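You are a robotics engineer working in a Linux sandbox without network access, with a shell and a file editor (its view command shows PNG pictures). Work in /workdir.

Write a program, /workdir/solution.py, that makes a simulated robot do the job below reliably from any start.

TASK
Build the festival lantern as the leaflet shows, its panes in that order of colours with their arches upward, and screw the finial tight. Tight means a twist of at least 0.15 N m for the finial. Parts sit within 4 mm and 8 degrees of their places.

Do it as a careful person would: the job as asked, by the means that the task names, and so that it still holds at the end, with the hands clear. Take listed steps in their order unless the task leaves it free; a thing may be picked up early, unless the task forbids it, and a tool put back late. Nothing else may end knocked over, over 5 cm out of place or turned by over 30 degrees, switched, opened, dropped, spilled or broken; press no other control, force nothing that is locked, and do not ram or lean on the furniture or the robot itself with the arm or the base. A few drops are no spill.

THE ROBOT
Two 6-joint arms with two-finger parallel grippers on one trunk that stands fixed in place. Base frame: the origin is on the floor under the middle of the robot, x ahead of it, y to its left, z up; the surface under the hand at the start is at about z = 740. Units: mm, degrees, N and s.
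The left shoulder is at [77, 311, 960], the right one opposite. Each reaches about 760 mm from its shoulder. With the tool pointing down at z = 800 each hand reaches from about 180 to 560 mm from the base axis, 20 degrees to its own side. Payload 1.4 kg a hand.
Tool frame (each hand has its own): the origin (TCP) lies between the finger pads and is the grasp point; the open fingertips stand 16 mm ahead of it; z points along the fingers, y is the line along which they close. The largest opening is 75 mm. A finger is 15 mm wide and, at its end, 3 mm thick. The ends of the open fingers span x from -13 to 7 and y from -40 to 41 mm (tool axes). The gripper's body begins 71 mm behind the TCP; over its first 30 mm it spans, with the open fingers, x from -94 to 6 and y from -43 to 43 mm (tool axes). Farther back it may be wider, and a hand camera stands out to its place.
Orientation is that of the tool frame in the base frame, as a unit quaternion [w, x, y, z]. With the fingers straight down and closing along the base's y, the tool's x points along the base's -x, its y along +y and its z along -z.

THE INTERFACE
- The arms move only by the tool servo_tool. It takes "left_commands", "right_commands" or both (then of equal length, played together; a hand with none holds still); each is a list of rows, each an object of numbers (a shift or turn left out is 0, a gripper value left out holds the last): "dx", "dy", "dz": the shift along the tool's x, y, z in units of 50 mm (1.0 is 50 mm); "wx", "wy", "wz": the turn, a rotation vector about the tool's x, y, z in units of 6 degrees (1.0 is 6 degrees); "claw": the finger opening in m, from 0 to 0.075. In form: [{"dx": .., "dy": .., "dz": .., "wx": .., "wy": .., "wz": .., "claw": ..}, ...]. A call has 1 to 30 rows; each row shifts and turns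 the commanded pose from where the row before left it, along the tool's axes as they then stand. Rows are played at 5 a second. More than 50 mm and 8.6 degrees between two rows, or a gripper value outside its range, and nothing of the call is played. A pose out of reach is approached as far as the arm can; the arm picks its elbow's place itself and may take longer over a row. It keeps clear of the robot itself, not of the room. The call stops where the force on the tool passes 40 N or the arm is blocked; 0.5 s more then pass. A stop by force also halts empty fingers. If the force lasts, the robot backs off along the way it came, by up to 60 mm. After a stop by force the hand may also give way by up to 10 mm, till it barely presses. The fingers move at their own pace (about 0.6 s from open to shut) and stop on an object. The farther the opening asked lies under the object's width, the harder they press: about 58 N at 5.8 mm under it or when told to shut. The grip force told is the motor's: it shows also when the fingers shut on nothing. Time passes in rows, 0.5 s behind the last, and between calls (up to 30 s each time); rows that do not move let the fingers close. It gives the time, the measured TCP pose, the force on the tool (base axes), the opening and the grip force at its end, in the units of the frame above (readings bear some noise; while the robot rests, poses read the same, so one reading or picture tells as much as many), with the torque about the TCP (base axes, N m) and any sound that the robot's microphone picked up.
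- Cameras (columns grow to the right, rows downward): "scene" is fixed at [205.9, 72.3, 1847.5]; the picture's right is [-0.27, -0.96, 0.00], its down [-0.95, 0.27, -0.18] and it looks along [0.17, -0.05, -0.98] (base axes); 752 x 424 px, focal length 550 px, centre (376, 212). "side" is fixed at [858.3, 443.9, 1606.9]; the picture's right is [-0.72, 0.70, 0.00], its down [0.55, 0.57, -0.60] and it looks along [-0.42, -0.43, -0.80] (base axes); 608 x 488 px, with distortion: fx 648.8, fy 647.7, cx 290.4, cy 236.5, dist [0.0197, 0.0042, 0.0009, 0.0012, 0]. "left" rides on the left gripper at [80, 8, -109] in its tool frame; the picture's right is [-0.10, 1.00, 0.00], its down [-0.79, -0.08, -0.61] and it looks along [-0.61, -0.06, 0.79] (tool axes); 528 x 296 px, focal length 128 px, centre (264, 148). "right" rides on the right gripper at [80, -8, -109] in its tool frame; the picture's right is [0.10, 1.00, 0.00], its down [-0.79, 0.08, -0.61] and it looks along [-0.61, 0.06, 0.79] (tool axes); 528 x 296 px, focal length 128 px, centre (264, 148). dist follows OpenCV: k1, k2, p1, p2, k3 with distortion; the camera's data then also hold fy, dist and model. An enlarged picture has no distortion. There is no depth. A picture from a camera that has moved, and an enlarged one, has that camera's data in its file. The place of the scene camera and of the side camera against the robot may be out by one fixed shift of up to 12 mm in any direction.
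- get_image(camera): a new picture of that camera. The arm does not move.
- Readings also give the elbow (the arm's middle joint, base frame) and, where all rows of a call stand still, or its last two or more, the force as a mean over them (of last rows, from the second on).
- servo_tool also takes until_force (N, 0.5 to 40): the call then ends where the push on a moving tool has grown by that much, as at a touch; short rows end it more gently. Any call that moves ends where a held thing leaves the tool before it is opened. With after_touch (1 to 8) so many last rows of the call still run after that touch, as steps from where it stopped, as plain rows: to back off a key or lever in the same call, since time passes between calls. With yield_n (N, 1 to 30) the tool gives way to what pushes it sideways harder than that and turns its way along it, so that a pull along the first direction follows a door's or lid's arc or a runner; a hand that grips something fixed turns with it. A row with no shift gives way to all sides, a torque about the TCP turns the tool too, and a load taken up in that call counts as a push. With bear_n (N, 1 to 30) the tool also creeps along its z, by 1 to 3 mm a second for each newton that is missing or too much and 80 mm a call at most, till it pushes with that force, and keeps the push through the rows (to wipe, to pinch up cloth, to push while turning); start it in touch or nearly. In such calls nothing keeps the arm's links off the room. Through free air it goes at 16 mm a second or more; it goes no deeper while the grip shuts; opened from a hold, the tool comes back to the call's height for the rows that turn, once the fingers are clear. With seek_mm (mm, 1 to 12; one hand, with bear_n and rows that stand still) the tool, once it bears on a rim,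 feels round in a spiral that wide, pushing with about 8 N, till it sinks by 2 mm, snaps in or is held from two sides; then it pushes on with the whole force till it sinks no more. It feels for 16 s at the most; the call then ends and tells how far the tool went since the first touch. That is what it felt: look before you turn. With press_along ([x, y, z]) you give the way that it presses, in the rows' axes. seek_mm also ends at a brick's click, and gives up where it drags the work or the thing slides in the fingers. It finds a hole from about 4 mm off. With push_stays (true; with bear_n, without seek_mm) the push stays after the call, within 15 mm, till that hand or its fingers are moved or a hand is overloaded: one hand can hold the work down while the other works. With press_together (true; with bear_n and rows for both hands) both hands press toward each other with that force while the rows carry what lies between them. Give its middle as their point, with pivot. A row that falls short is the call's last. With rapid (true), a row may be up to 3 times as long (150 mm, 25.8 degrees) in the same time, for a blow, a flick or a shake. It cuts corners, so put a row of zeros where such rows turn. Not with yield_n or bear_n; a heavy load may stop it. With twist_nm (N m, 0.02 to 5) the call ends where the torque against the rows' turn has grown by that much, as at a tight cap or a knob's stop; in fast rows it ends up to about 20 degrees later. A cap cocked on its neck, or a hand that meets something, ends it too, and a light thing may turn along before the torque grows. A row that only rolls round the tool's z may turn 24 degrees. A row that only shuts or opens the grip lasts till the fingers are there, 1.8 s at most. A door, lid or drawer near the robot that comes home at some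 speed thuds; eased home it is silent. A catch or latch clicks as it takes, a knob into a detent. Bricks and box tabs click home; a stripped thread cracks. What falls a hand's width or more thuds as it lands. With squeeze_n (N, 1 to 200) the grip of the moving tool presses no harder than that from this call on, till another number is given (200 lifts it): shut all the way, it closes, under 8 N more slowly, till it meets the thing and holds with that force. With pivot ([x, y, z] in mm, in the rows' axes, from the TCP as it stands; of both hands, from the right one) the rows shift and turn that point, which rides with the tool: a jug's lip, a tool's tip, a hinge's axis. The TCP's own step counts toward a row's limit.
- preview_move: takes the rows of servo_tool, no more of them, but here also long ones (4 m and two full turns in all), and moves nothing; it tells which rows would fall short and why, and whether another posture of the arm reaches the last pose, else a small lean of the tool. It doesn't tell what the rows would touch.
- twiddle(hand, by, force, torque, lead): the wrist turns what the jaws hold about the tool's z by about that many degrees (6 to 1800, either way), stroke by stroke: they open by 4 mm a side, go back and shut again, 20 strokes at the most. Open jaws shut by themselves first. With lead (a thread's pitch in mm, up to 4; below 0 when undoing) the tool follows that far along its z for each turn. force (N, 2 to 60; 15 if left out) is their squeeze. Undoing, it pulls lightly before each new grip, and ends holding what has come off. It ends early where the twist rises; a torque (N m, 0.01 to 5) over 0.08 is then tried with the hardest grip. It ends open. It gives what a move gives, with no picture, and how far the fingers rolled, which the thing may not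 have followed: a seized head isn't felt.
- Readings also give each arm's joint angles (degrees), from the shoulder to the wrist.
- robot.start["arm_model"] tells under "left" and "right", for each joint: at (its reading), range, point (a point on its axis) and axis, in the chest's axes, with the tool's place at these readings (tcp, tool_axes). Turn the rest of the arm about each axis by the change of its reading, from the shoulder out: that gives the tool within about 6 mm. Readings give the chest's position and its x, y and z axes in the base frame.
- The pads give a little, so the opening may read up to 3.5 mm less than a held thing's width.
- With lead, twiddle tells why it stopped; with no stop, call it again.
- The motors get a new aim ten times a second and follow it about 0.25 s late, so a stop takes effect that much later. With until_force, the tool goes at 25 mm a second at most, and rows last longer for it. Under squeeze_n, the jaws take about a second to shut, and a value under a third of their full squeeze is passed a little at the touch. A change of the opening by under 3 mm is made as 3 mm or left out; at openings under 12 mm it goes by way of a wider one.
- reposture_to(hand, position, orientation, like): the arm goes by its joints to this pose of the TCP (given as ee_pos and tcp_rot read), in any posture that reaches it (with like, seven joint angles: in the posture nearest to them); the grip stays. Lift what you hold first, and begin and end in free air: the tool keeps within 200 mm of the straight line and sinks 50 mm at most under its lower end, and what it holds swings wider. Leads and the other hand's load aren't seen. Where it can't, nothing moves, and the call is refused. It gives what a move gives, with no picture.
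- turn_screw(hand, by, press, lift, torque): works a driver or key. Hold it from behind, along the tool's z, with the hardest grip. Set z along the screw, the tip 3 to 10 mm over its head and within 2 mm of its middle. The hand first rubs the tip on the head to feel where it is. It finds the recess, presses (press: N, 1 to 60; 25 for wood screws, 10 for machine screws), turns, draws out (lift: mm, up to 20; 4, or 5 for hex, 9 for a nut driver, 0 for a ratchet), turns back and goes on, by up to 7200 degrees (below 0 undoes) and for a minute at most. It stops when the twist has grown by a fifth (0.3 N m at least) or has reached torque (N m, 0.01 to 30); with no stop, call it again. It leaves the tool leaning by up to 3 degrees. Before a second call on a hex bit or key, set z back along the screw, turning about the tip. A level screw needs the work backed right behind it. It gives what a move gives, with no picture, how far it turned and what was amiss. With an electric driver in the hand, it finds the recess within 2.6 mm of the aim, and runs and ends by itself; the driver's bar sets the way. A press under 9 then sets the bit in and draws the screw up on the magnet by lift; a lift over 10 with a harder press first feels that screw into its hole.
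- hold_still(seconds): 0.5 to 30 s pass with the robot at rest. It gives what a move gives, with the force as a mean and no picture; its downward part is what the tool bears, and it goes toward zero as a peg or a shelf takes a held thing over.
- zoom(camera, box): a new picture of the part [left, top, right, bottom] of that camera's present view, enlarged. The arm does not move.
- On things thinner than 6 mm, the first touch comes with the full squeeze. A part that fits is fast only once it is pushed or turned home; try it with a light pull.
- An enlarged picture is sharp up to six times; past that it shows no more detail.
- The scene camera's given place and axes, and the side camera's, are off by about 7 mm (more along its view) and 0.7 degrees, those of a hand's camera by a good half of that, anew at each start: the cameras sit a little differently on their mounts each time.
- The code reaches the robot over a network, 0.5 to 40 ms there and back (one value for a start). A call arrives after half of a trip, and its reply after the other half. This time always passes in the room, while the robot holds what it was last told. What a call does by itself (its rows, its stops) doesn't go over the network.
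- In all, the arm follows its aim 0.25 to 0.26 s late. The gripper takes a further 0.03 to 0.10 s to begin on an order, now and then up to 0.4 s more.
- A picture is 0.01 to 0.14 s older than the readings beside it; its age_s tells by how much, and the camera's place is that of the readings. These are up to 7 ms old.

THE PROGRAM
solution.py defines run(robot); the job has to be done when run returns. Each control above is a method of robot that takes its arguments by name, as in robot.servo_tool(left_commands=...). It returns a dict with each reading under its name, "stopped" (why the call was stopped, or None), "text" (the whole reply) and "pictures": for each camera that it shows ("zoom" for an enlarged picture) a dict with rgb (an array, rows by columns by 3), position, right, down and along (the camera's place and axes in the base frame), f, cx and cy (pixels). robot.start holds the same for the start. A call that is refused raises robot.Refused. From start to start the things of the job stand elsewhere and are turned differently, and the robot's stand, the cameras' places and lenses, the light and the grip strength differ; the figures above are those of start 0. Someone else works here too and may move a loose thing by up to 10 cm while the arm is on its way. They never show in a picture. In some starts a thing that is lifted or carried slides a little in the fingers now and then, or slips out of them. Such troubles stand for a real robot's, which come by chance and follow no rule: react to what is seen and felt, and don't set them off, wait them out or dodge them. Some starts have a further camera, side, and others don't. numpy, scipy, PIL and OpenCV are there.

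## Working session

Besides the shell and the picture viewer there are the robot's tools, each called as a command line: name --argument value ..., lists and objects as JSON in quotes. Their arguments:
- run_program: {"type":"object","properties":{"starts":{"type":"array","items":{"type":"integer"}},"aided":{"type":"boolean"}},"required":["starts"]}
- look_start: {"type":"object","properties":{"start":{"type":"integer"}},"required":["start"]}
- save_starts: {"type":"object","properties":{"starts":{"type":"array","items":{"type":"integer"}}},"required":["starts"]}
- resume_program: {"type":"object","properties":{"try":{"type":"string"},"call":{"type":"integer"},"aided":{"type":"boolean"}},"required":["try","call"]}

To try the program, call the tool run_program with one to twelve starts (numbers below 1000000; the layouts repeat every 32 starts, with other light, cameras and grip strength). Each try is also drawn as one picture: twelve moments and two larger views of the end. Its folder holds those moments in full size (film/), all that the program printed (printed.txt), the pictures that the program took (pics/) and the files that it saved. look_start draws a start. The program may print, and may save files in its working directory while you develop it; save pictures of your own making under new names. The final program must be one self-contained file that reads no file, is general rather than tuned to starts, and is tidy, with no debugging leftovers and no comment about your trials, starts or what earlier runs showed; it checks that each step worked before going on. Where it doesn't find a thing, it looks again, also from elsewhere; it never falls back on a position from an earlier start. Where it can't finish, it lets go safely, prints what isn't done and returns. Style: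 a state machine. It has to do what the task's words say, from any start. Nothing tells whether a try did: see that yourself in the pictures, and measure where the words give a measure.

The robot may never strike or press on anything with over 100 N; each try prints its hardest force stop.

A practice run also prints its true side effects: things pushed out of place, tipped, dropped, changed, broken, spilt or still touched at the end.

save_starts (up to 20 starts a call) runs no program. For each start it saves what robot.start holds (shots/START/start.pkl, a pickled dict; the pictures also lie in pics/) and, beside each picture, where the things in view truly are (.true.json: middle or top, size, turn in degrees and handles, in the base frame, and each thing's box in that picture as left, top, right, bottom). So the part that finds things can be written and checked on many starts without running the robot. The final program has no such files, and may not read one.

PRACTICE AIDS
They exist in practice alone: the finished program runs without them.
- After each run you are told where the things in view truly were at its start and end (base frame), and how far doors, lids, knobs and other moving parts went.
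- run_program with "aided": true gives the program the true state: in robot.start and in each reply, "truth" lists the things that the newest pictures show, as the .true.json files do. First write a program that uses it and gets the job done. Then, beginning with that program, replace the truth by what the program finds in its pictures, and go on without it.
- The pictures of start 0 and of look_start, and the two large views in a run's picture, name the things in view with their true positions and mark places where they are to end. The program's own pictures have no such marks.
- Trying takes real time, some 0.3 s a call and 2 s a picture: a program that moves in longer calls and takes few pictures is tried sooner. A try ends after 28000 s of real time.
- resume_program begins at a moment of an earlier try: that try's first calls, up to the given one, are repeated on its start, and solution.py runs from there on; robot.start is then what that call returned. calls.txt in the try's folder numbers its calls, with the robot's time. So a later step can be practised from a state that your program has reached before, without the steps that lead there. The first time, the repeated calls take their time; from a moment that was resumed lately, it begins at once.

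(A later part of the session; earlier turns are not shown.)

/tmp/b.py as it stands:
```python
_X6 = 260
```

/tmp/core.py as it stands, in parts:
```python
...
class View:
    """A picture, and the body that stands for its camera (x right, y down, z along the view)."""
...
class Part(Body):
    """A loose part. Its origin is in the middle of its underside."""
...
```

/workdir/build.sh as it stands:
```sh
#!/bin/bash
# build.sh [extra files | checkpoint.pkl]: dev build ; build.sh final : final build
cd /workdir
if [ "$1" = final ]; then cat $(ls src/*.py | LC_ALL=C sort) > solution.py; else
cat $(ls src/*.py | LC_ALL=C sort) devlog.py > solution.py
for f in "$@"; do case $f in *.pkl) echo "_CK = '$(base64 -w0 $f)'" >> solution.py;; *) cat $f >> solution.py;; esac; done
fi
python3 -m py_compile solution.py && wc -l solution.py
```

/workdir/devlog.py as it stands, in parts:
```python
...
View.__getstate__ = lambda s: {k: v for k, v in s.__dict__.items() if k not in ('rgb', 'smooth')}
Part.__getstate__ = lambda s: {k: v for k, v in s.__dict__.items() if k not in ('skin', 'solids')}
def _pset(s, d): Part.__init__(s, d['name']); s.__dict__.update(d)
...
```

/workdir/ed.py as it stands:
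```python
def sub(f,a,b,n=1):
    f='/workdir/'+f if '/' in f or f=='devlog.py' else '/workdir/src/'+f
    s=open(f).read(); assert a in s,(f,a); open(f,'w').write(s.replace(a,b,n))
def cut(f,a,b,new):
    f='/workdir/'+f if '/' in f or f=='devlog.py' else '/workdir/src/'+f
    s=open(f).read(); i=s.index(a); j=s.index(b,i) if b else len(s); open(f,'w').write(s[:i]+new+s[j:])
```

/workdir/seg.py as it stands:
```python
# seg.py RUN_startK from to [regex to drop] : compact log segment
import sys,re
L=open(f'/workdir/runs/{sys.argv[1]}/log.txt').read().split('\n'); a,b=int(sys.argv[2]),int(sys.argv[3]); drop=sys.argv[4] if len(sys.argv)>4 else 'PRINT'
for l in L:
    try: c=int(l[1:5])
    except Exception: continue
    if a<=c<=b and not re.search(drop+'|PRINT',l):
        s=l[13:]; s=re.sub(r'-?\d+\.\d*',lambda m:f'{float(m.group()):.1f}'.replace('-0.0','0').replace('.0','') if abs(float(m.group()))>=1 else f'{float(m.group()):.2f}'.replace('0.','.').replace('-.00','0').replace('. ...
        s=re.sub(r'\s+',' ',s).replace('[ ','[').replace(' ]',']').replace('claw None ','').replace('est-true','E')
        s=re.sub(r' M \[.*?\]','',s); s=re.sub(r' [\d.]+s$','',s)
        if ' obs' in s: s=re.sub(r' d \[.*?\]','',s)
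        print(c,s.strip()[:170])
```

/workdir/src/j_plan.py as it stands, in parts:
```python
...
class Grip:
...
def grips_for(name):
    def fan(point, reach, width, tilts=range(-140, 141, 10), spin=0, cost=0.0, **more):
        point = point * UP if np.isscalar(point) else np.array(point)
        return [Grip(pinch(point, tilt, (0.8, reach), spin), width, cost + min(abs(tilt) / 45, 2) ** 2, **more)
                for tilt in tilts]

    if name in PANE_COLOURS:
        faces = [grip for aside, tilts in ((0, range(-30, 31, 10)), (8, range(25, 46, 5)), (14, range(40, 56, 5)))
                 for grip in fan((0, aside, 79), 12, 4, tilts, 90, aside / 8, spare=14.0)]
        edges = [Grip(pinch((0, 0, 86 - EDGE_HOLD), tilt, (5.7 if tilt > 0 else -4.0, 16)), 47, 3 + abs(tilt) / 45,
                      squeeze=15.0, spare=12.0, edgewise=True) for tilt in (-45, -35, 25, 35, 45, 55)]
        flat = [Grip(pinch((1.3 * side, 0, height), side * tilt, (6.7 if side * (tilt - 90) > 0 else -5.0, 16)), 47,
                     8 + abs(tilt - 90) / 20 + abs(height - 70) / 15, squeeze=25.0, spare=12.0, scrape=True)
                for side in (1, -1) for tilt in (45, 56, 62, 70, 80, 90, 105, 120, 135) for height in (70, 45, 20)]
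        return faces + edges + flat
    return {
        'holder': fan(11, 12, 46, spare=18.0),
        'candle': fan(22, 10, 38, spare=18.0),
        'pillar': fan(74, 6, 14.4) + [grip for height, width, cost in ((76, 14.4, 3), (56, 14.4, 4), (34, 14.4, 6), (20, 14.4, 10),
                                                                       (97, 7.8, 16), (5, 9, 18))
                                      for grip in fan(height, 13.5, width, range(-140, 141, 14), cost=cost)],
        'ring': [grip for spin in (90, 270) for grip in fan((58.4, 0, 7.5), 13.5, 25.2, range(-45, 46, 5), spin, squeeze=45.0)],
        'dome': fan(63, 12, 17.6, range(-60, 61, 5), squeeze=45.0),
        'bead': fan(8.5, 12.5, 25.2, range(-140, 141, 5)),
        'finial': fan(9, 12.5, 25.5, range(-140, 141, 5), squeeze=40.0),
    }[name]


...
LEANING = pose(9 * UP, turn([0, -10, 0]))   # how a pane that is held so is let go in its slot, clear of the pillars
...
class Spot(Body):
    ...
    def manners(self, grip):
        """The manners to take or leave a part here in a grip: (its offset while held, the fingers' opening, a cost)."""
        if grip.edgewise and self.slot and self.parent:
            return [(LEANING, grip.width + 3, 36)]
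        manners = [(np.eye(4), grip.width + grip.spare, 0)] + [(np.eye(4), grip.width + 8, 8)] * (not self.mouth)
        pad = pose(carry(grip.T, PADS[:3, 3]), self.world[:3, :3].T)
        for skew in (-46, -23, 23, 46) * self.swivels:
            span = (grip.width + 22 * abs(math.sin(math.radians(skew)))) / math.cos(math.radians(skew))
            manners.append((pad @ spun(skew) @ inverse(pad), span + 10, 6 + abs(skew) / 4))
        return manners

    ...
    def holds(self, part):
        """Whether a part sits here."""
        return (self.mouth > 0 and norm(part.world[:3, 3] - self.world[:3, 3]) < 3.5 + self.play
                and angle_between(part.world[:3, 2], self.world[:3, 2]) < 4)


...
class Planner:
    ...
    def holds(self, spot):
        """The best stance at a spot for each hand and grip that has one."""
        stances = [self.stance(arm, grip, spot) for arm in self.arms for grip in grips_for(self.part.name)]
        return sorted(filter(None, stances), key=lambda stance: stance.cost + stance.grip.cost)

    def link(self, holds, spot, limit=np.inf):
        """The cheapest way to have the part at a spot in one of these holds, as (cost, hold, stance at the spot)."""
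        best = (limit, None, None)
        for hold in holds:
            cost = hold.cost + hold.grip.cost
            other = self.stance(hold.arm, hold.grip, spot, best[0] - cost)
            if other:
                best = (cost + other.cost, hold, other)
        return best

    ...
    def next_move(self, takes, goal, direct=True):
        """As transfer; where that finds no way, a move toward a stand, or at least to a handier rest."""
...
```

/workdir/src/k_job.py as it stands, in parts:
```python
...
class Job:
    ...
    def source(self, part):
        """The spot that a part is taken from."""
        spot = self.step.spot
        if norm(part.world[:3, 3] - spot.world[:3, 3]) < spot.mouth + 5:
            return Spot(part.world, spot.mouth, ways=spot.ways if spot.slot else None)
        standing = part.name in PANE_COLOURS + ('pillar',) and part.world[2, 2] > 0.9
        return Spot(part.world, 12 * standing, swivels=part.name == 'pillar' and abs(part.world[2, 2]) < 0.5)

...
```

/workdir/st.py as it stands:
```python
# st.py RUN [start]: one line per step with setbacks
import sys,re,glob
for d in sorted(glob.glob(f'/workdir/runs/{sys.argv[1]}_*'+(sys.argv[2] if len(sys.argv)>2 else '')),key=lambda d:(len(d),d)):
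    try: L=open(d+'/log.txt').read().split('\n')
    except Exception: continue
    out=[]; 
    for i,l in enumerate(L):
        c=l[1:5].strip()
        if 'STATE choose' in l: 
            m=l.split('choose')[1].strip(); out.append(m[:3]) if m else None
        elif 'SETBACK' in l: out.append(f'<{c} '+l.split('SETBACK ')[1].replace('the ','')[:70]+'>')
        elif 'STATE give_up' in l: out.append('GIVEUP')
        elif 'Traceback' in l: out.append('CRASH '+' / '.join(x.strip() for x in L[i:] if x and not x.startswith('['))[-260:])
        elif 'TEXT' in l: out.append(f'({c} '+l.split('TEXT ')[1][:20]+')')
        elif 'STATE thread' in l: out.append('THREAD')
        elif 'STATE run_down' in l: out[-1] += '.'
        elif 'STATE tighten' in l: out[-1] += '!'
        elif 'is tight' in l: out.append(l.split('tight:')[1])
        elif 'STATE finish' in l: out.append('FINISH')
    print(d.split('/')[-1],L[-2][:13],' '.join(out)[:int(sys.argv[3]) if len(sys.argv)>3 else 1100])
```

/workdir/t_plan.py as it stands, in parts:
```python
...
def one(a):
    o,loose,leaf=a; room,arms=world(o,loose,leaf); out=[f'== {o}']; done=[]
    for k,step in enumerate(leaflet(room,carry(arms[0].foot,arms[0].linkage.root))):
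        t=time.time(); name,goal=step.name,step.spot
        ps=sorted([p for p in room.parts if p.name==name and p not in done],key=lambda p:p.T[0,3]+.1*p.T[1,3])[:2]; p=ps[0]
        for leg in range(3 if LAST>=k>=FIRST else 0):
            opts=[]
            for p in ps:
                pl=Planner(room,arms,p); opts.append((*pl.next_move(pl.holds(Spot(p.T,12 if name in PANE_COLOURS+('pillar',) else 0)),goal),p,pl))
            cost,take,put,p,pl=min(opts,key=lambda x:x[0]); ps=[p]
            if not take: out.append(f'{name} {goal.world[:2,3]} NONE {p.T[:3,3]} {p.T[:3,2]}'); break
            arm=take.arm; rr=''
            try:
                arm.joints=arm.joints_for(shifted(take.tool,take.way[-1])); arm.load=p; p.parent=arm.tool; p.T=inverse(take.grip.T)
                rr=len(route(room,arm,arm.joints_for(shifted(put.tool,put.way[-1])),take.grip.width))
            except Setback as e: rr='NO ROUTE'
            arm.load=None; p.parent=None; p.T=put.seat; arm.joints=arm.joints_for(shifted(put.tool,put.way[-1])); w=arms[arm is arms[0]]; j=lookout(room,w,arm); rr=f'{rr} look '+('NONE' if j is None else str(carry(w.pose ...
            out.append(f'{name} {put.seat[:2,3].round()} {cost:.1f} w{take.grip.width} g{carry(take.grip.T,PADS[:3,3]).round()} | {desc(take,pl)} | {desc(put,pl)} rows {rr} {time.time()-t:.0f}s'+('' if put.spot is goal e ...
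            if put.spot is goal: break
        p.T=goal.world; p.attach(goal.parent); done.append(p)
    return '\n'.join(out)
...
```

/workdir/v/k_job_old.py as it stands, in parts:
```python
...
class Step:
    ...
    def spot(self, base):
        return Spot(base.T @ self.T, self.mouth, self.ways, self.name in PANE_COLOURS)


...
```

```bash
cd /workdir && python3 - <<'E'
from ed import *
sub('devlog.py',"Part.__getstate__ =","""def _vcopy(s):
    v = object.__new__(View); v.__dict__.update(s.__dict__); return v
View.__copy__ = _vcopy
Part.__getstate__ =""")
sub('./st.py',"m=l.split('choose')[1].strip(); out.append(m[:3]) if m else None","m=l.split('choose')[1].split()[0]; (out.append(m[:3]) if m[:2]!='sb' else None)\n        elif 'SABOTAGE' in l: out.append(f'**DROP{c}')\n        elif 'SKIP' in l: out.append('SKIP')\n        elif 'DOUBTFUL' in l: out.append(f'DOUBT{c}')\n        elif 'STATE nudge' in l: out.append(f'NUDGE{c}')\n        elif 'STATE search' in l: out.append(f'S{c}')\n        elif 'STATE examine' in l: out.append('E')\n        elif 'STATE fetch' in l: out.append('F')\n        elif 'on purpose' in l: pass")
E
echo "_X6 = 330" > /tmp/b.py; ./build.sh x6.py /tmp/b.py
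```

```text
2736 solution.py
```

run_program --starts '[64,66]' --aided true

```text
start 64: the program ran to its end; ended at 413 s after 342 calls; force stops 0; side effects: none; picture: runs/042_start64/film.png
truly, at the start (base frame, mm): lantern pillar middle [365.0, 115.0, 802.0], turned -90.0 degrees; lantern pane middle [365.0, 242.0, 792.0], turned -90.0 degrees; lantern pillar middle [440.0, 115.0, 802.0], turned -90.0 degrees; lantern pane middle [440.0, 322.0, 792.0], turned -90.0 degrees; lantern pillar middle [515.0, 115.0, 802.0], turned -90.0 degrees; lantern pane middle [440.0, 242.0, 792.0], turned -90.0 degrees; lantern pillar middle [365.0, 170.0, 802.0], turned -90.0 degrees; lantern pane middle [515.0, 322.0, 792.0], turned -90.0 degrees; lantern pillar middle [440.0, 170.0, 802.0], turned -90.0 degrees; lantern pane middle [515.0, 242.0, 792.0], turned -90.0 degrees; lantern pillar middle [515.0, 170.0, 802.0], turned -90.0 degrees; lantern pane middle [365.0, 322.0, 792.0], turned -90.0 degrees; candle holder middle [579.0, 41.0, 757.0], turned 87.0 degrees; battery candle middle [244.0, -191.0, 766.0], turned -164.0 degrees; roof ring middle [480.0, -230.0, 755.0], turned -90.0 degrees; lantern dome middle [413.0, -434.0, 794.0], turned 62.0 degrees
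truly, at the end (base frame, mm): lantern pillar middle [365.0, 115.0, 802.0], turned -90.0 degrees; lantern pane middle [367.0, 244.0, 792.0], turned -90.0 degrees; lantern pillar middle [440.0, 115.0, 802.0], turned -90.0 degrees; lantern pane middle [440.0, 322.0, 792.0], turned -90.0 degrees; lantern pillar middle [515.0, 115.0, 802.0], turned -90.0 degrees; lantern pane middle [440.0, 242.0, 792.0], turned -90.0 degrees; lantern pillar middle [365.0, 170.0, 802.0], turned -90.0 degrees; lantern pane middle [515.0, 322.0, 792.0], turned -90.0 degrees; lantern pillar middle [440.0, 170.0, 802.0], turned -90.0 degrees; lantern pane middle [515.0, 242.0, 792.0], turned -90.0 degrees; lantern pillar middle [515.0, 170.0, 802.0], turned -90.0 degrees; lantern pane middle [365.0, 322.0, 792.0], turned -90.0 degrees; candle holder middle [465.0, -30.0, 773.0], turned 63.0 degrees; battery candle middle [466.0, -29.0, 799.0], turned -113.0 degrees; roof ring middle [480.0, -230.0, 755.0], turned -90.0 degrees; lantern dome middle [413.0, -434.0, 794.0], turned 61.0 degrees

start 66: the program ran to its end; ended at 177 s after 146 calls; force stops 0; side effects: none; picture: runs/042_start66/film.png
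truly, at the start (base frame, mm): lantern pillar middle [365.0, 65.0, 802.0], turned -90.0 degrees; lantern pane middle [365.0, 192.0, 792.0], turned -90.0 degrees; lantern pillar middle [440.0, 65.0, 802.0], turned -90.0 degrees; lantern pane middle [440.0, 272.0, 792.0], turned -90.0 degrees; lantern pillar middle [515.0, 65.0, 802.0], turned -90.0 degrees; lantern pane middle [440.0, 192.0, 792.0], turned -90.0 degrees; lantern pillar middle [365.0, 120.0, 802.0], turned -90.0 degrees; lantern pane middle [515.0, 272.0, 792.0], turned -90.0 degrees; lantern pillar middle [440.0, 120.0, 802.0], turned -90.0 degrees; lantern pane middle [515.0, 192.0, 792.0], turned -90.0 degrees; lantern pillar middle [515.0, 120.0, 802.0], turned -90.0 degrees; lantern pane middle [365.0, 272.0, 792.0], turned -90.0 degrees; candle holder middle [329.0, -5.0, 757.0], turned 96.0 degrees; battery candle middle [245.0, -17.0, 770.0], turned -35.0 degrees; roof ring middle [455.0, -347.0, 755.0], turned -90.0 degrees; lantern dome middle [481.0, -522.0, 790.0], turned 107.0 degrees
truly, at the end (base frame, mm): lantern pillar middle [365.0, 65.0, 802.0], turned -90.0 degrees; lantern pane middle [365.0, 192.0, 792.0], turned -90.0 degrees; lantern pillar middle [440.0, 65.0, 802.0], turned -90.0 degrees; lantern pane middle [440.0, 272.0, 792.0], turned -90.0 degrees; lantern pillar middle [515.0, 65.0, 802.0], turned -90.0 degrees; lantern pane middle [440.0, 192.0, 792.0], turned -90.0 degrees; lantern pillar middle [365.0, 120.0, 802.0], turned -90.0 degrees; lantern pane middle [515.0, 272.0, 792.0], turned -90.0 degrees; lantern pillar middle [440.0, 120.0, 802.0], turned -90.0 degrees; lantern pane middle [515.0, 192.0, 792.0], turned -90.0 degrees; lantern pillar middle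 [515.0, 120.0, 802.0], turned -90.0 degrees; lantern pane middle [365.0, 272.0, 792.0], turned -90.0 degrees; candle holder middle [465.0, -80.0, 773.0], turned -148.0 degrees; battery candle middle [464.0, -79.0, 799.0], turned -105.0 degrees; roof ring middle [455.0, -347.0, 755.0], turned -90.0 degrees; lantern dome middle [481.0, -522.0, 790.0], turned 107.0 degrees
Not done: pink, green, blue, blue, green, pink, ring, dome, bead, finial
```

```bash
cd /workdir; python3 st.py 042
```

```text
042_start64 [ 342  412.9] E hol F hol E can F can <138 CRASH Traceback (most recent call last):> pil <138 CRASH Traceback (most recent call last):> pil <138 CRASH Traceback (most recent call last):> pil <138 CRASH Traceback (most recent call last):> pil <138 CRASH Traceback (most recent call last):> pil <138 CRASH Traceback (most recent call last):> pil <138 CRASH Traceback (most recent call last):> pil <138 CRASH Traceback (most recent call last):> pil <138 CRASH Traceback (most recent call last):> pil <138 CRASH Traceback (most recent call last):> SKIP pil <138 CRASH Traceback (most recent call last):> pil <138 CRASH Traceback (most recent call last):> pil <138 CRASH Traceback (most recent call last):> pil <138 CRASH Traceback (most recent call last):> pil <138 CRASH Traceback (most recent call last):> pil <138 CRASH Traceback (most recent call last):> pil <138 CRASH Traceback (most recent call last):> pil <138 CRASH Traceback (most recent call last):> pil <138 CRASH Traceback (most recent call last):> pil <138 CRASH Traceback (most recent call last):> SKIP pil <138 CRASH Traceback (most recent call last):>
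042_start66 [ 146  177.4] E hol F hol E can F can <144 CRASH Traceback (most recent call last):> pil <144 CRASH Traceback (most recent call last):> pil <144 CRASH Traceback (most recent call last):> pil <144 CRASH Traceback (most recent call last):> pil <144 CRASH Traceback (most recent call last):> pil <144 CRASH Traceback (most recent call last):> pil <144 CRASH Traceback (most recent call last):> pil <144 CRASH Traceback (most recent call last):> pil <144 CRASH Traceback (most recent call last):> pil <144 CRASH Traceback (most recent call last):> SKIP pil <144 CRASH Traceback (most recent call last):> pil <144 CRASH Traceback (most recent call last):> pil <144 CRASH Traceback (most recent call last):> pil <144 CRASH Traceback (most recent call last):> pil <144 CRASH Traceback (most recent call last):> pil <144 CRASH Traceback (most recent call last):> pil <144 CRASH Traceback (most recent call last):> pil <144 CRASH Traceback (most recent call last):> pil <144 CRASH Traceback (most recent call last):> pil <144 CRASH Traceback (most recent call last):> SKIP pil <144 CRASH Traceback (most recent call last):>
```

```bash
cd /workdir && grep -m1 -A16 CRASH runs/042_start66/log.txt | cut -c1-200; python3 st.py 042 64 5000 | sed 's/<138 CRASH Traceback (most recent call last):> pil //g' | cut -c1-1500; grep -B1 -A14 CRASH runs/042_start64/log.txt | grep "Error" | sort | uniq -c
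```

```text
[ 144  163.3] SETBACK CRASH Traceback (most recent call last):
  File "solution.py", line 2674, in g
    try: r = f(self, *a)
             ~^^^^^^^^^^
  File "solution.py", line 2210, in plan
    move = planner.next_move(planner.holds(self.source(part)), goal)
                             ~~~~~~~~~~~~~^^^^^^^^^^^^^^^^^^^
  File "solution.py", line 1599, in holds
    stances = [self.stance(arm, grip, spot) for arm in self.arms for grip in grips_for(self.part.name)]
               ~~~~~~~~~~~^^^^^^^^^^^^^^^^^
  File "solution.py", line 1589, in stance
    for stance, joints in self.reachable(arm, grip, spot)[:14]:
                          ~~~~~~~~~~~~~~^^^^^^^^^^^^^^^^^
  File "solution.py", line 1554, in reachable
    for (offset, opening, extra), way in itertools.product(spot.manners(grip), spot.ways):
                                                           ~~~~~~~~~~~~^^^^^^
  File "solution.py", line 1494, in manners
042_start64 [ 342  412.9] E hol F hol E can F can <138 CRASH Traceback (most recent call last):> SKIP pil <138 CRASH Traceback (most recent call last):> SKIP pil <138 CRASH Traceback (most recent call last):> SKIP pil <138 CRASH Traceback (most recent call last):> SKIP pil <138 CRASH Traceback (most recent call last):> SKIP pil <138 CRASH Traceback (most recent call last):> SKIP pil F <153 fetch fingers have missed pink> E pin F <177 fetch fingers have missed pink> E pin F <201 fetch fingers have missed pink> E pin F <225 fetch fingers have missed pink> E pin F <249 fetch fingers have missed pink> E pin F <272 fetch fingers have missed pink> E pin F <295 fetch fingers have missed pink> E pin F <319 fetch fingers have missed pink> E pin F <342 fetch fingers have missed pink>
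```

```bash
cd /workdir && python3 - <<'E'
from ed import *
sub('j_plan.py',"for skew in (-46, -23, 23, 46) * self.swivels:","for skew in (-46, -23, 23, 46) if self.swivels else ():")
E
python3 seg.py 042_start64 138 178 "SETBACK CRASH|File|~~|\^|STATE (recover|choose|plan pillar)|Error|PRINT|^ +[a-z]|^$" | cut -c1-230 | tail -48
```

```text
138 STATE plan pink sb0 rt208
138 take l at [-100 272 0] tilt45 w47 c3.7 q[15 -6 160 -18 101 11] | put l at [29 -50 16] tilt45 w47 c1.4 q[36 43 87 8 74 -16]
138 STATE fetch pink sb0 rt209
140 play r n35 tcp [-272 -466.6 253.5] err [1.7 .45 .95] .47 F [-.20 0 .60] gap 55.9
141 play l n13 claw 59 tcp [-124.7 272.6 148.4] err [.09 .32 -.12] .09 F [.10 .20 .30] gap 57.8
143 obs37 l tcp [-123.4 274.4 148.5] sup 960/.90
143 pink [-100 271.9 0] ax[-.03 -.01] | E [-.04 -.15 0] tilt 0 moved [-.01 -.14 0 .01 -.03 .15] sup 125/.97
144 play l n5 tcp [-126.9 271.8 106.6] err [-.98 .27 -.17] .20 F [-.80 .80 -.50] gap 57.8
146 obs38 l tcp [-126.8 272.1 107] sup 1045/.90
146 pink [-100 271.9 -.01] ax[.08 .01] | E [.03 -.09 -.01] tilt 0 moved [-.01 .04 -.01 -.02 .11 0] sup 158/.95
147 play l n6 tcp [-113.5 271.8 78.4] err [-.51 .26 .90] .34 F [-.40 -1.3 .90] gap 57.8
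149 obs39 l tcp [-113.7 271.3 78.6] sup 945/.91
149 pink [-100 271.9 -.02] ax[.07 -.04] | E [.01 -.08 -.02] tilt 0 moved [-.01 .05 -.01 .05 -.01 0] sup 158/.99
150 play l n2 tcp [-113.3 272.2 75.3] err [-.29 .60 .62] .16 F [.60 .30 .10] gap 57.8
151 play l n6 claw 0 {'squeeze_n': 25} tcp [-113.3 271.7 74.9] err [-.29 .10 .22] .10 F [-1.1 -.30 -.30] gap 0
152 play l n3 claw 59 tcp [-113.3 271.8 74.9] err [-.29 .20 .22] .10 F [-.30 -.20 0] gap 59.3
153 play l n5 tcp [-124.2 271.5 104.5] err [.37 .08 -.92] .26 F [.30 -.20 -.10] gap 59.3
153 SETBACK fetch the fingers have missed the pink
153 STATE examine pink sb1 rt232
154 play l n8 tcp [-119.3 258.8 161.5] err [.02 -.11 -1.8] .25 F [-.40 .40 -.20] gap 59.3
156 obs40 l tcp [-118.7 260.2 161.6] sup 817/.90
157 play l n13 tcp [-115.3 274 132.6] err [.62 .08 .49] .38 F [.60 .40 -1] gap 59.3
159 obs41 l tcp [-116.3 272.5 131.9] sup 747/.94
159 FIND find_near True pink [-99.6 271.9 -.40] ax[.14 .02] | E [.46 -.05 -.40] tilt 0 z1 perched True moved .60
161 obs42 l tcp [-116.4 272.4 131.8] sup 839/.94
161 pink [-100 271.9 0] ax[.04 -.06] | E [.05 -.11 0] tilt 0 moved [.02 -.07 0 .06 .04 .32] sup 137/.98
161 STATE plan pink sb1 rt243
161 take l at [-100 272 0] tilt45 w47 c10.8 q[15 -6 160 -18 101 12] | put l at [29 -50 16] tilt45 w47 c1.4 q[36 43 87 8 73 -16]
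161 STATE fetch pink sb1 rt244
162 play l n11 claw 59 tcp [-126.5 270.9 147.8] err [-.62 -.87 -.37] .44 F [.40 0 .80] gap 59.3
164 obs43 l tcp [-125.7 271.4 148.2] sup 952/.90
164 pink [-100 271.9 0] ax[-.07 .03] | E [-.07 -.07 -.01] tilt 0 moved [-.03 -.03 -.01 -.09 -.11 -.03] sup 125/.97
165 play l n5 tcp [-126.2 272.6 107.7] err [-.22 .39 .97] .21 F [-.90 -.90 1.1] gap 59.3
167 obs44 l tcp [-126.2 272.4 107.8] sup 1048/.91
167 pink [-100 271.9 -.01] ax[.03 .02] | E [.01 -.04 -.01] tilt 0 moved [0 .05 0 .01 .11 -.04] sup 156/.94
168 play l n6 tcp [-114.6 272.9 77.1] err [-1 .86 .08] .53 F [-.40 -.10 .60] gap 59.3
170 obs45 l tcp [-114.6 272.8 77.1] sup 916/.92
170 pink [-100 272 -.03] ax[.06 -.03] | E [.01 -.06 -.03] tilt 0 moved [-.02 .01 -.02 .05 .03 -.01] sup 158/.99
171 play l n2 tcp [-113.2 270.8 77] err [-.36 -.51 -.61] .36 F [0 -.40 .70] gap 59.3
173 obs46 l tcp [-113.2 271.1 77.2] sup 932/.92
173 pink [-100 271.9 -.03] ax[.15 -.08] | E [.08 -.11 -.03] tilt 0 moved [0 -.01 0 .05 .09 -.03] sup 159/.99
174 play l n2 tcp [-113 272.2 75.4] err [-.01 .17 -.05] .28 F [-.10 -.20 .70] gap 59.3
175 play l n6 claw 0 {'squeeze_n': 25} tcp [-113.5 272.2 74.3] err [-.49 .18 -1.2] .33 F [-.40 -.10 .20] gap 0
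176 play l n3 claw 59 tcp [-113.1 271.9 74.8] err [-.10 -.12 -.65] .33 F [0 -.20 -1] gap 59.3
177 play l n5 tcp [-124.7 272.7 105.8] err [.03 .69 -.21] .26 F [-.20 .30 -.10] gap 59.3
177 SETBACK fetch the fingers have missed the pink
177 STATE examine pink sb2 rt264
178 play l n7 tcp [-119 258 163.3] err [-.03 -.56 .28] .34 F [-1.4 -.10 0] gap 59.3
```

```bash
cd /workdir && export OMP_NUM_THREADS=1 OPENBLAS_NUM_THREADS=1; python3 - <<'E'
from ed import *
sub('j_plan.py','''        return faces + edges + flat
''','''        sides = [grip for height, tilts in ((76, range(-135, 136, 15)), (45, (-120, -90, -60, 60, 90, 120)), (15, (-120, -90, 90, 120)))
                 for grip in fan(height, 10, 47, tilts, cost=(76 - height) / 15, squeeze=25.0, spare=12.0)]
        return faces + edges + sides + flat
''')
sub('j_plan.py','''        if grip.edgewise and self.slot and self.parent:
            return [(LEANING, grip.width + 3, 36)]
''','''        if grip.width > 40 and self.slot and self.parent:
            return [(LEANING, grip.width + 3, 36)] if grip.edgewise else []
''')
sub('j_plan.py','''    def link(self''','''    def takes(self, spot):
        """The holds in which the part can be taken from a spot."""
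        return [hold for hold in self.holds(spot) if not (hold.grip.scrape and spot.mouth)]

    def link(self''')
sub('k_job.py',"planner.next_move(planner.holds(self.source(part)), goal)","planner.next_move(planner.takes(self.source(part)), goal)")
sub('./t_plan.py',"pl.holds(Spot","pl.takes(Spot")
E
FIRST=0 LAST=17 timeout 500 python3 t_plan.py 35 39 2>&1 | cut -c1-150 | head -60
```

```text
== (565, 70)
holder [0. 0.] 25.2 w46 g[ 0.  0. 11.] | l t20 c0.7 m45 clr5.3,25.0 | l t20 c24.3 m12 clr5.3,1.0 rows 11 look [-200. -249.] 1s
candle [0. 0.] 9.6 w38 g[ 1.  0. 20.] | l t43 c0.8 m45 clr8.8,25.0 | l t30 c8.3 m26 clr21.9,5.0 rows 15 look [-232. -288.] 1s
pillar [ 57. -33.] 3.2 w14.4 g[ 5.  0. 70.] | l t50 c0.9 m35 clr25.0,25.0 | l t50 c1.1 m31 clr25.0,25.0 rows 19 look [-200. -249.] 6s
pillar [57. 33.] 2.7 w14.4 g[ 4.  0. 69.] | l t40 c0.6 m53 clr25.0,25.0 | l t40 c1.3 m26 clr25.0,25.0 rows 8 look [-200. -249.] 5s
pillar [ -0. -66.] 2.5 w14.4 g[ 4.  0. 69.] | l t40 c0.6 m54 clr25.0,25.0 | l t40 c1.1 m29 clr25.0,25.0 rows 17 look [-232. -288.] 5s
pillar [ 0. 66.] 2.0 w14.4 g[ 3.  0. 69.] | l t30 c0.5 m59 clr25.0,25.0 | l t30 c1.0 m32 clr25.0,25.0 rows 8 look [-200. -249.] 4s
pillar [-57. -33.] 2.4 w14.4 g[ 4.  0. 69.] | l t40 c0.9 m36 clr25.0,25.0 | l t40 c0.7 m46 clr25.0,25.0 rows 24 look [-149. -339.] 3s
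pillar [-57.  33.] 2.3 w14.4 g[ 4.  0. 69.] | l t40 c0.9 m37 clr25.0,25.0 | l t40 c0.6 m52 clr25.0,25.0 rows 20 look [-200. -249.] 1s
green [57.  0.] 49.3 w47 g[-0.  0. 88.] | l t55 c0.9 m54 clr25.0,23.3 | l t65 c44.2 m47 clr25.0,4.8 rows 32 look [-149. -339.] 1s
pink [ 29. -50.] 50.7 w47 g[-0.  0. 88.] | l t55 c1.2 m30 clr25.0,23.4 | l t65 c45.3 m44 clr25.0,4.4 rows 32 look [-200. -249.] 1s
blue [29. 50.] 8.6 w4 g[ 0.  8. 79.] | l t35 c2.2 m39 clr25.0,25.0 | l t35 c4.8 m27 clr25.0,8.8 rows 37 look [-200. -249.] 1s
blue [-29. -49.] 10.2 w4 g[ 0.  8. 79.] | l t35 c4.0 m20 clr25.0,25.0 | l t35 c4.6 m30 clr25.0,8.8 rows 39 look [-232. -288.] 1s
pink [-100.  352.] 25.5 w47 g[ 1.  0. 75.] | l t45 c1.2 m40 clr25.0,21.7 | l t45 c0.8 m46 clr25.0,25.0 rows 8 look [-200. -249.] 1s REST
pink [-29.  50.] 6.5 w4 g[ 0.  0. 79.] | l t20 c1.8 m38 clr25.0,25.0 | l t20 c4.5 m19 clr25.0,12.2 rows 26 look [-129. -293.] 1s
green [-100.  352.] 25.4 w47 g[ 1.  0. 74.] | l t30 c1.3 m26 clr25.0,25.0 | l t30 c0.6 m56 clr25.0,25.0 rows 9 look [-200. -249.] 1s REST
green [-57.   0.] 7.0 w4 g[ 0.  0. 79.] | l t20 c1.8 m38 clr25.0,25.0 | l t20 c4.9 m18 clr25.0,12.1 rows 44 look [-149. -339.] 2s
ring [0. 0.] 6.8 w25.2 g[58. -1.  9.] | r t45 c1.0 m50 clr1.6,24.0 | r t45 c4.8 m24 clr25.0,9.3 rows 19 look [-247.  203.] 1s
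dome [0. 0.] 3.7 w17.6 g[ 0.  0. 63.] | r t48 c0.9 m34 clr25.0,25.0 | r t50 c1.5 m23 clr25.0,25.0 rows 24 look [-247.  203.] 0s
bead [0. 0.] 12.3 w25.2 g[-0.  0.  9.] | l t53 c1.0 m30 clr0.9,25.0 | l t50 c10.1 m41 clr25.0,3.7 rows 21 look [-200. -249.] 1s
finial [-170.   17.] 32.1 w25.5 g[0. 0. 9.] | r t46 c3.4 m9 clr6.4,25.0 | r t18 c1.2 m32 clr3.7,25.0 rows 36 look [-130.  347.] 9s REST
finial [0. 0.] 8.8 w25.5 g[-0.  0.  9.] | l t22 c1.1 m48 clr0.4,25.0 | l t80 c4.6 m45 clr25.0,8.3 rows 27 look [-129. -293.] 11s
== (515, -80)
holder [0. 0.] 18.1 w46 g[ 0.  0. 11.] | r t4 c2.7 m21 clr5.3,25.0 | r t0 c15.5 m17 clr7.0,2.6 rows 19 look [-213.  303.] 1s
candle [0. 0.] 8.1 w38 g[ 0.  0. 20.] | r t0 c1.0 m41 clr16.1,25.0 | r t0 c7.1 m17 clr24.0,8.2 rows 29 look [-213.  303.] 2s
pillar [ 57. -33.] 2.3 w14.4 g[ 4.  0. 69.] | r t40 c0.7 m48 clr25.0,25.0 | r t40 c0.8 m40 clr25.0,25.0 rows 15 look [-184.  262.] 10s
pillar [ -0. -66.] 2.2 w14.4 g[ 4.  0. 69.] | r t40 c0.8 m40 clr25.0,24.4 | r t40 c0.6 m54 clr25.0,25.0 rows 18 look [-184.  262.] 8s
pillar [57. 33.] 2.9 w14.4 g[ 4.  0. 69.] | r t40 c1.1 m36 clr25.0,23.6 | r t40 c1.1 m33 clr25.0,24.1 rows 9 look [-213.  303.] 7s
pillar [-57. -33.] 2.5 w14.4 g[ 4.  0. 69.] | l t40 c0.7 m57 clr25.0,24.1 | l t40 c1.0 m33 clr25.0,25.0 rows 12 look [-280. -242.] 5s
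pillar [ 0. 66.] 2.7 w14.4 g[ 4.  0. 69.] | l t40 c1.0 m41 clr25.0,23.5 | l t40 c0.8 m38 clr25.0,25.0 rows 16 look [-242. -209.] 4s
pillar [-57.  33.] 2.5 w14.4 g[ 4.  0. 69.] | l t40 c0.9 m37 clr25.0,25.0 | l t40 c0.7 m44 clr25.0,25.0 rows 19 look [-242. -209.] 2s
pink [ 29. -50.] 13.3 w4 g[ 0.  8. 79.] | r t40 c5.6 m10 clr25.0,25.0 | r t40 c6.0 m45 clr25.0,6.5 rows 31 look [-184.  262.] 1s
green [-100.  272.] 44.0 w47 g[ 1.  0. 74.] | l t15 c1.1 m41 clr25.0,21.4 | l t15 c1.0 m54 clr25.0,21.5 rows 13 look [-242. -209.] 1s REST
green [57.  0.] 25.8 w4 g[ 0. 14. 79.] | r t50 c2.0 m23 clr25.0,25.0 | r t50 c20.8 m11 clr25.0,2.0 rows 30 look [-184.  262.] 3s
blue [-29. -49.] 11.4 w4 g[ 0.  8. 79.] | l t40 c2.6 m34 clr25.0,25.0 | l t40 c7.0 m19 clr25.0,6.6 rows 33 look [-280. -242.] 1s
blue [29. 50.] 10.1 w4 g[ 0.  8. 79.] | l t35 c3.2 m22 clr25.0,25.0 | l t35 c5.3 m19 clr25.0,8.8 rows 29 look [-242. -209.] 1s
green [-57.   0.] 12.8 w4 g[ 0.  8. 79.] | l t35 c5.5 m12 clr25.0,25.0 | l t35 c5.7 m20 clr25.0,8.9 rows 32 look [ -23. -319.] 1s
pink [-100.  272.] 31.2 w47 g[ 1.  0. 74.] | l t30 c0.8 m40 clr25.0,25.0 | l t30 c0.7 m49 clr25.0,25.0 rows 9 look [-242. -209.] 1s REST
pink [-29.  50.] 13.3 w4 g[ 0.  8. 79.] | r t40 c5.6 m10 clr25.0,25.0 | r t40 c5.9 m48 clr25.0,6.5 rows 24 look [-213.  303.] 2s
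ring [0. 0.] 5.4 w25.2 g[58.  1.  9.] | r t30 c0.7 m58 clr2.3,25.0 | r t30 c4.2 m38 clr25.0,9.3 rows 18 look [-213.  303.] 1s
dome [0. 0.] 2.6 w17.6 g[ 0.  0. 63.] | r t46 c0.9 m34 clr25.0,25.0 | r t45 c0.7 m47 clr25.0,25.0 rows 23 look [-184.  262.] 0s
bead [0. 0.] 12.3 w25.2 g[-0.  0.  9.] | l t53 c0.6 m49 clr0.6,25.0 | l t50 c10.4 m31 clr25.0,3.7 rows 17 look [-242. -209.] 2s
finial [-139.   45.] 31.9 w25.5 g[-0.  0.  9.] | r t45 c1.6 m28 clr0.8,25.0 | r t46 c0.9 m39 clr2.0,25.0 rows 38 look [-110.  300.] 12s REST
finial [0. 0.] 9.4 w25.5 g[-0.  0.  9.] | r t11 c1.2 m28 clr4.6,25.0 | r t85 c4.6 m31 clr25.0,8.8 rows 26 look [-184.  262.] 15s
```

```bash
cd /workdir && echo "_X6 = 1800" > /tmp/b.py; ./build.sh x6.py /tmp/b.py
```

```text
2742 solution.py
```

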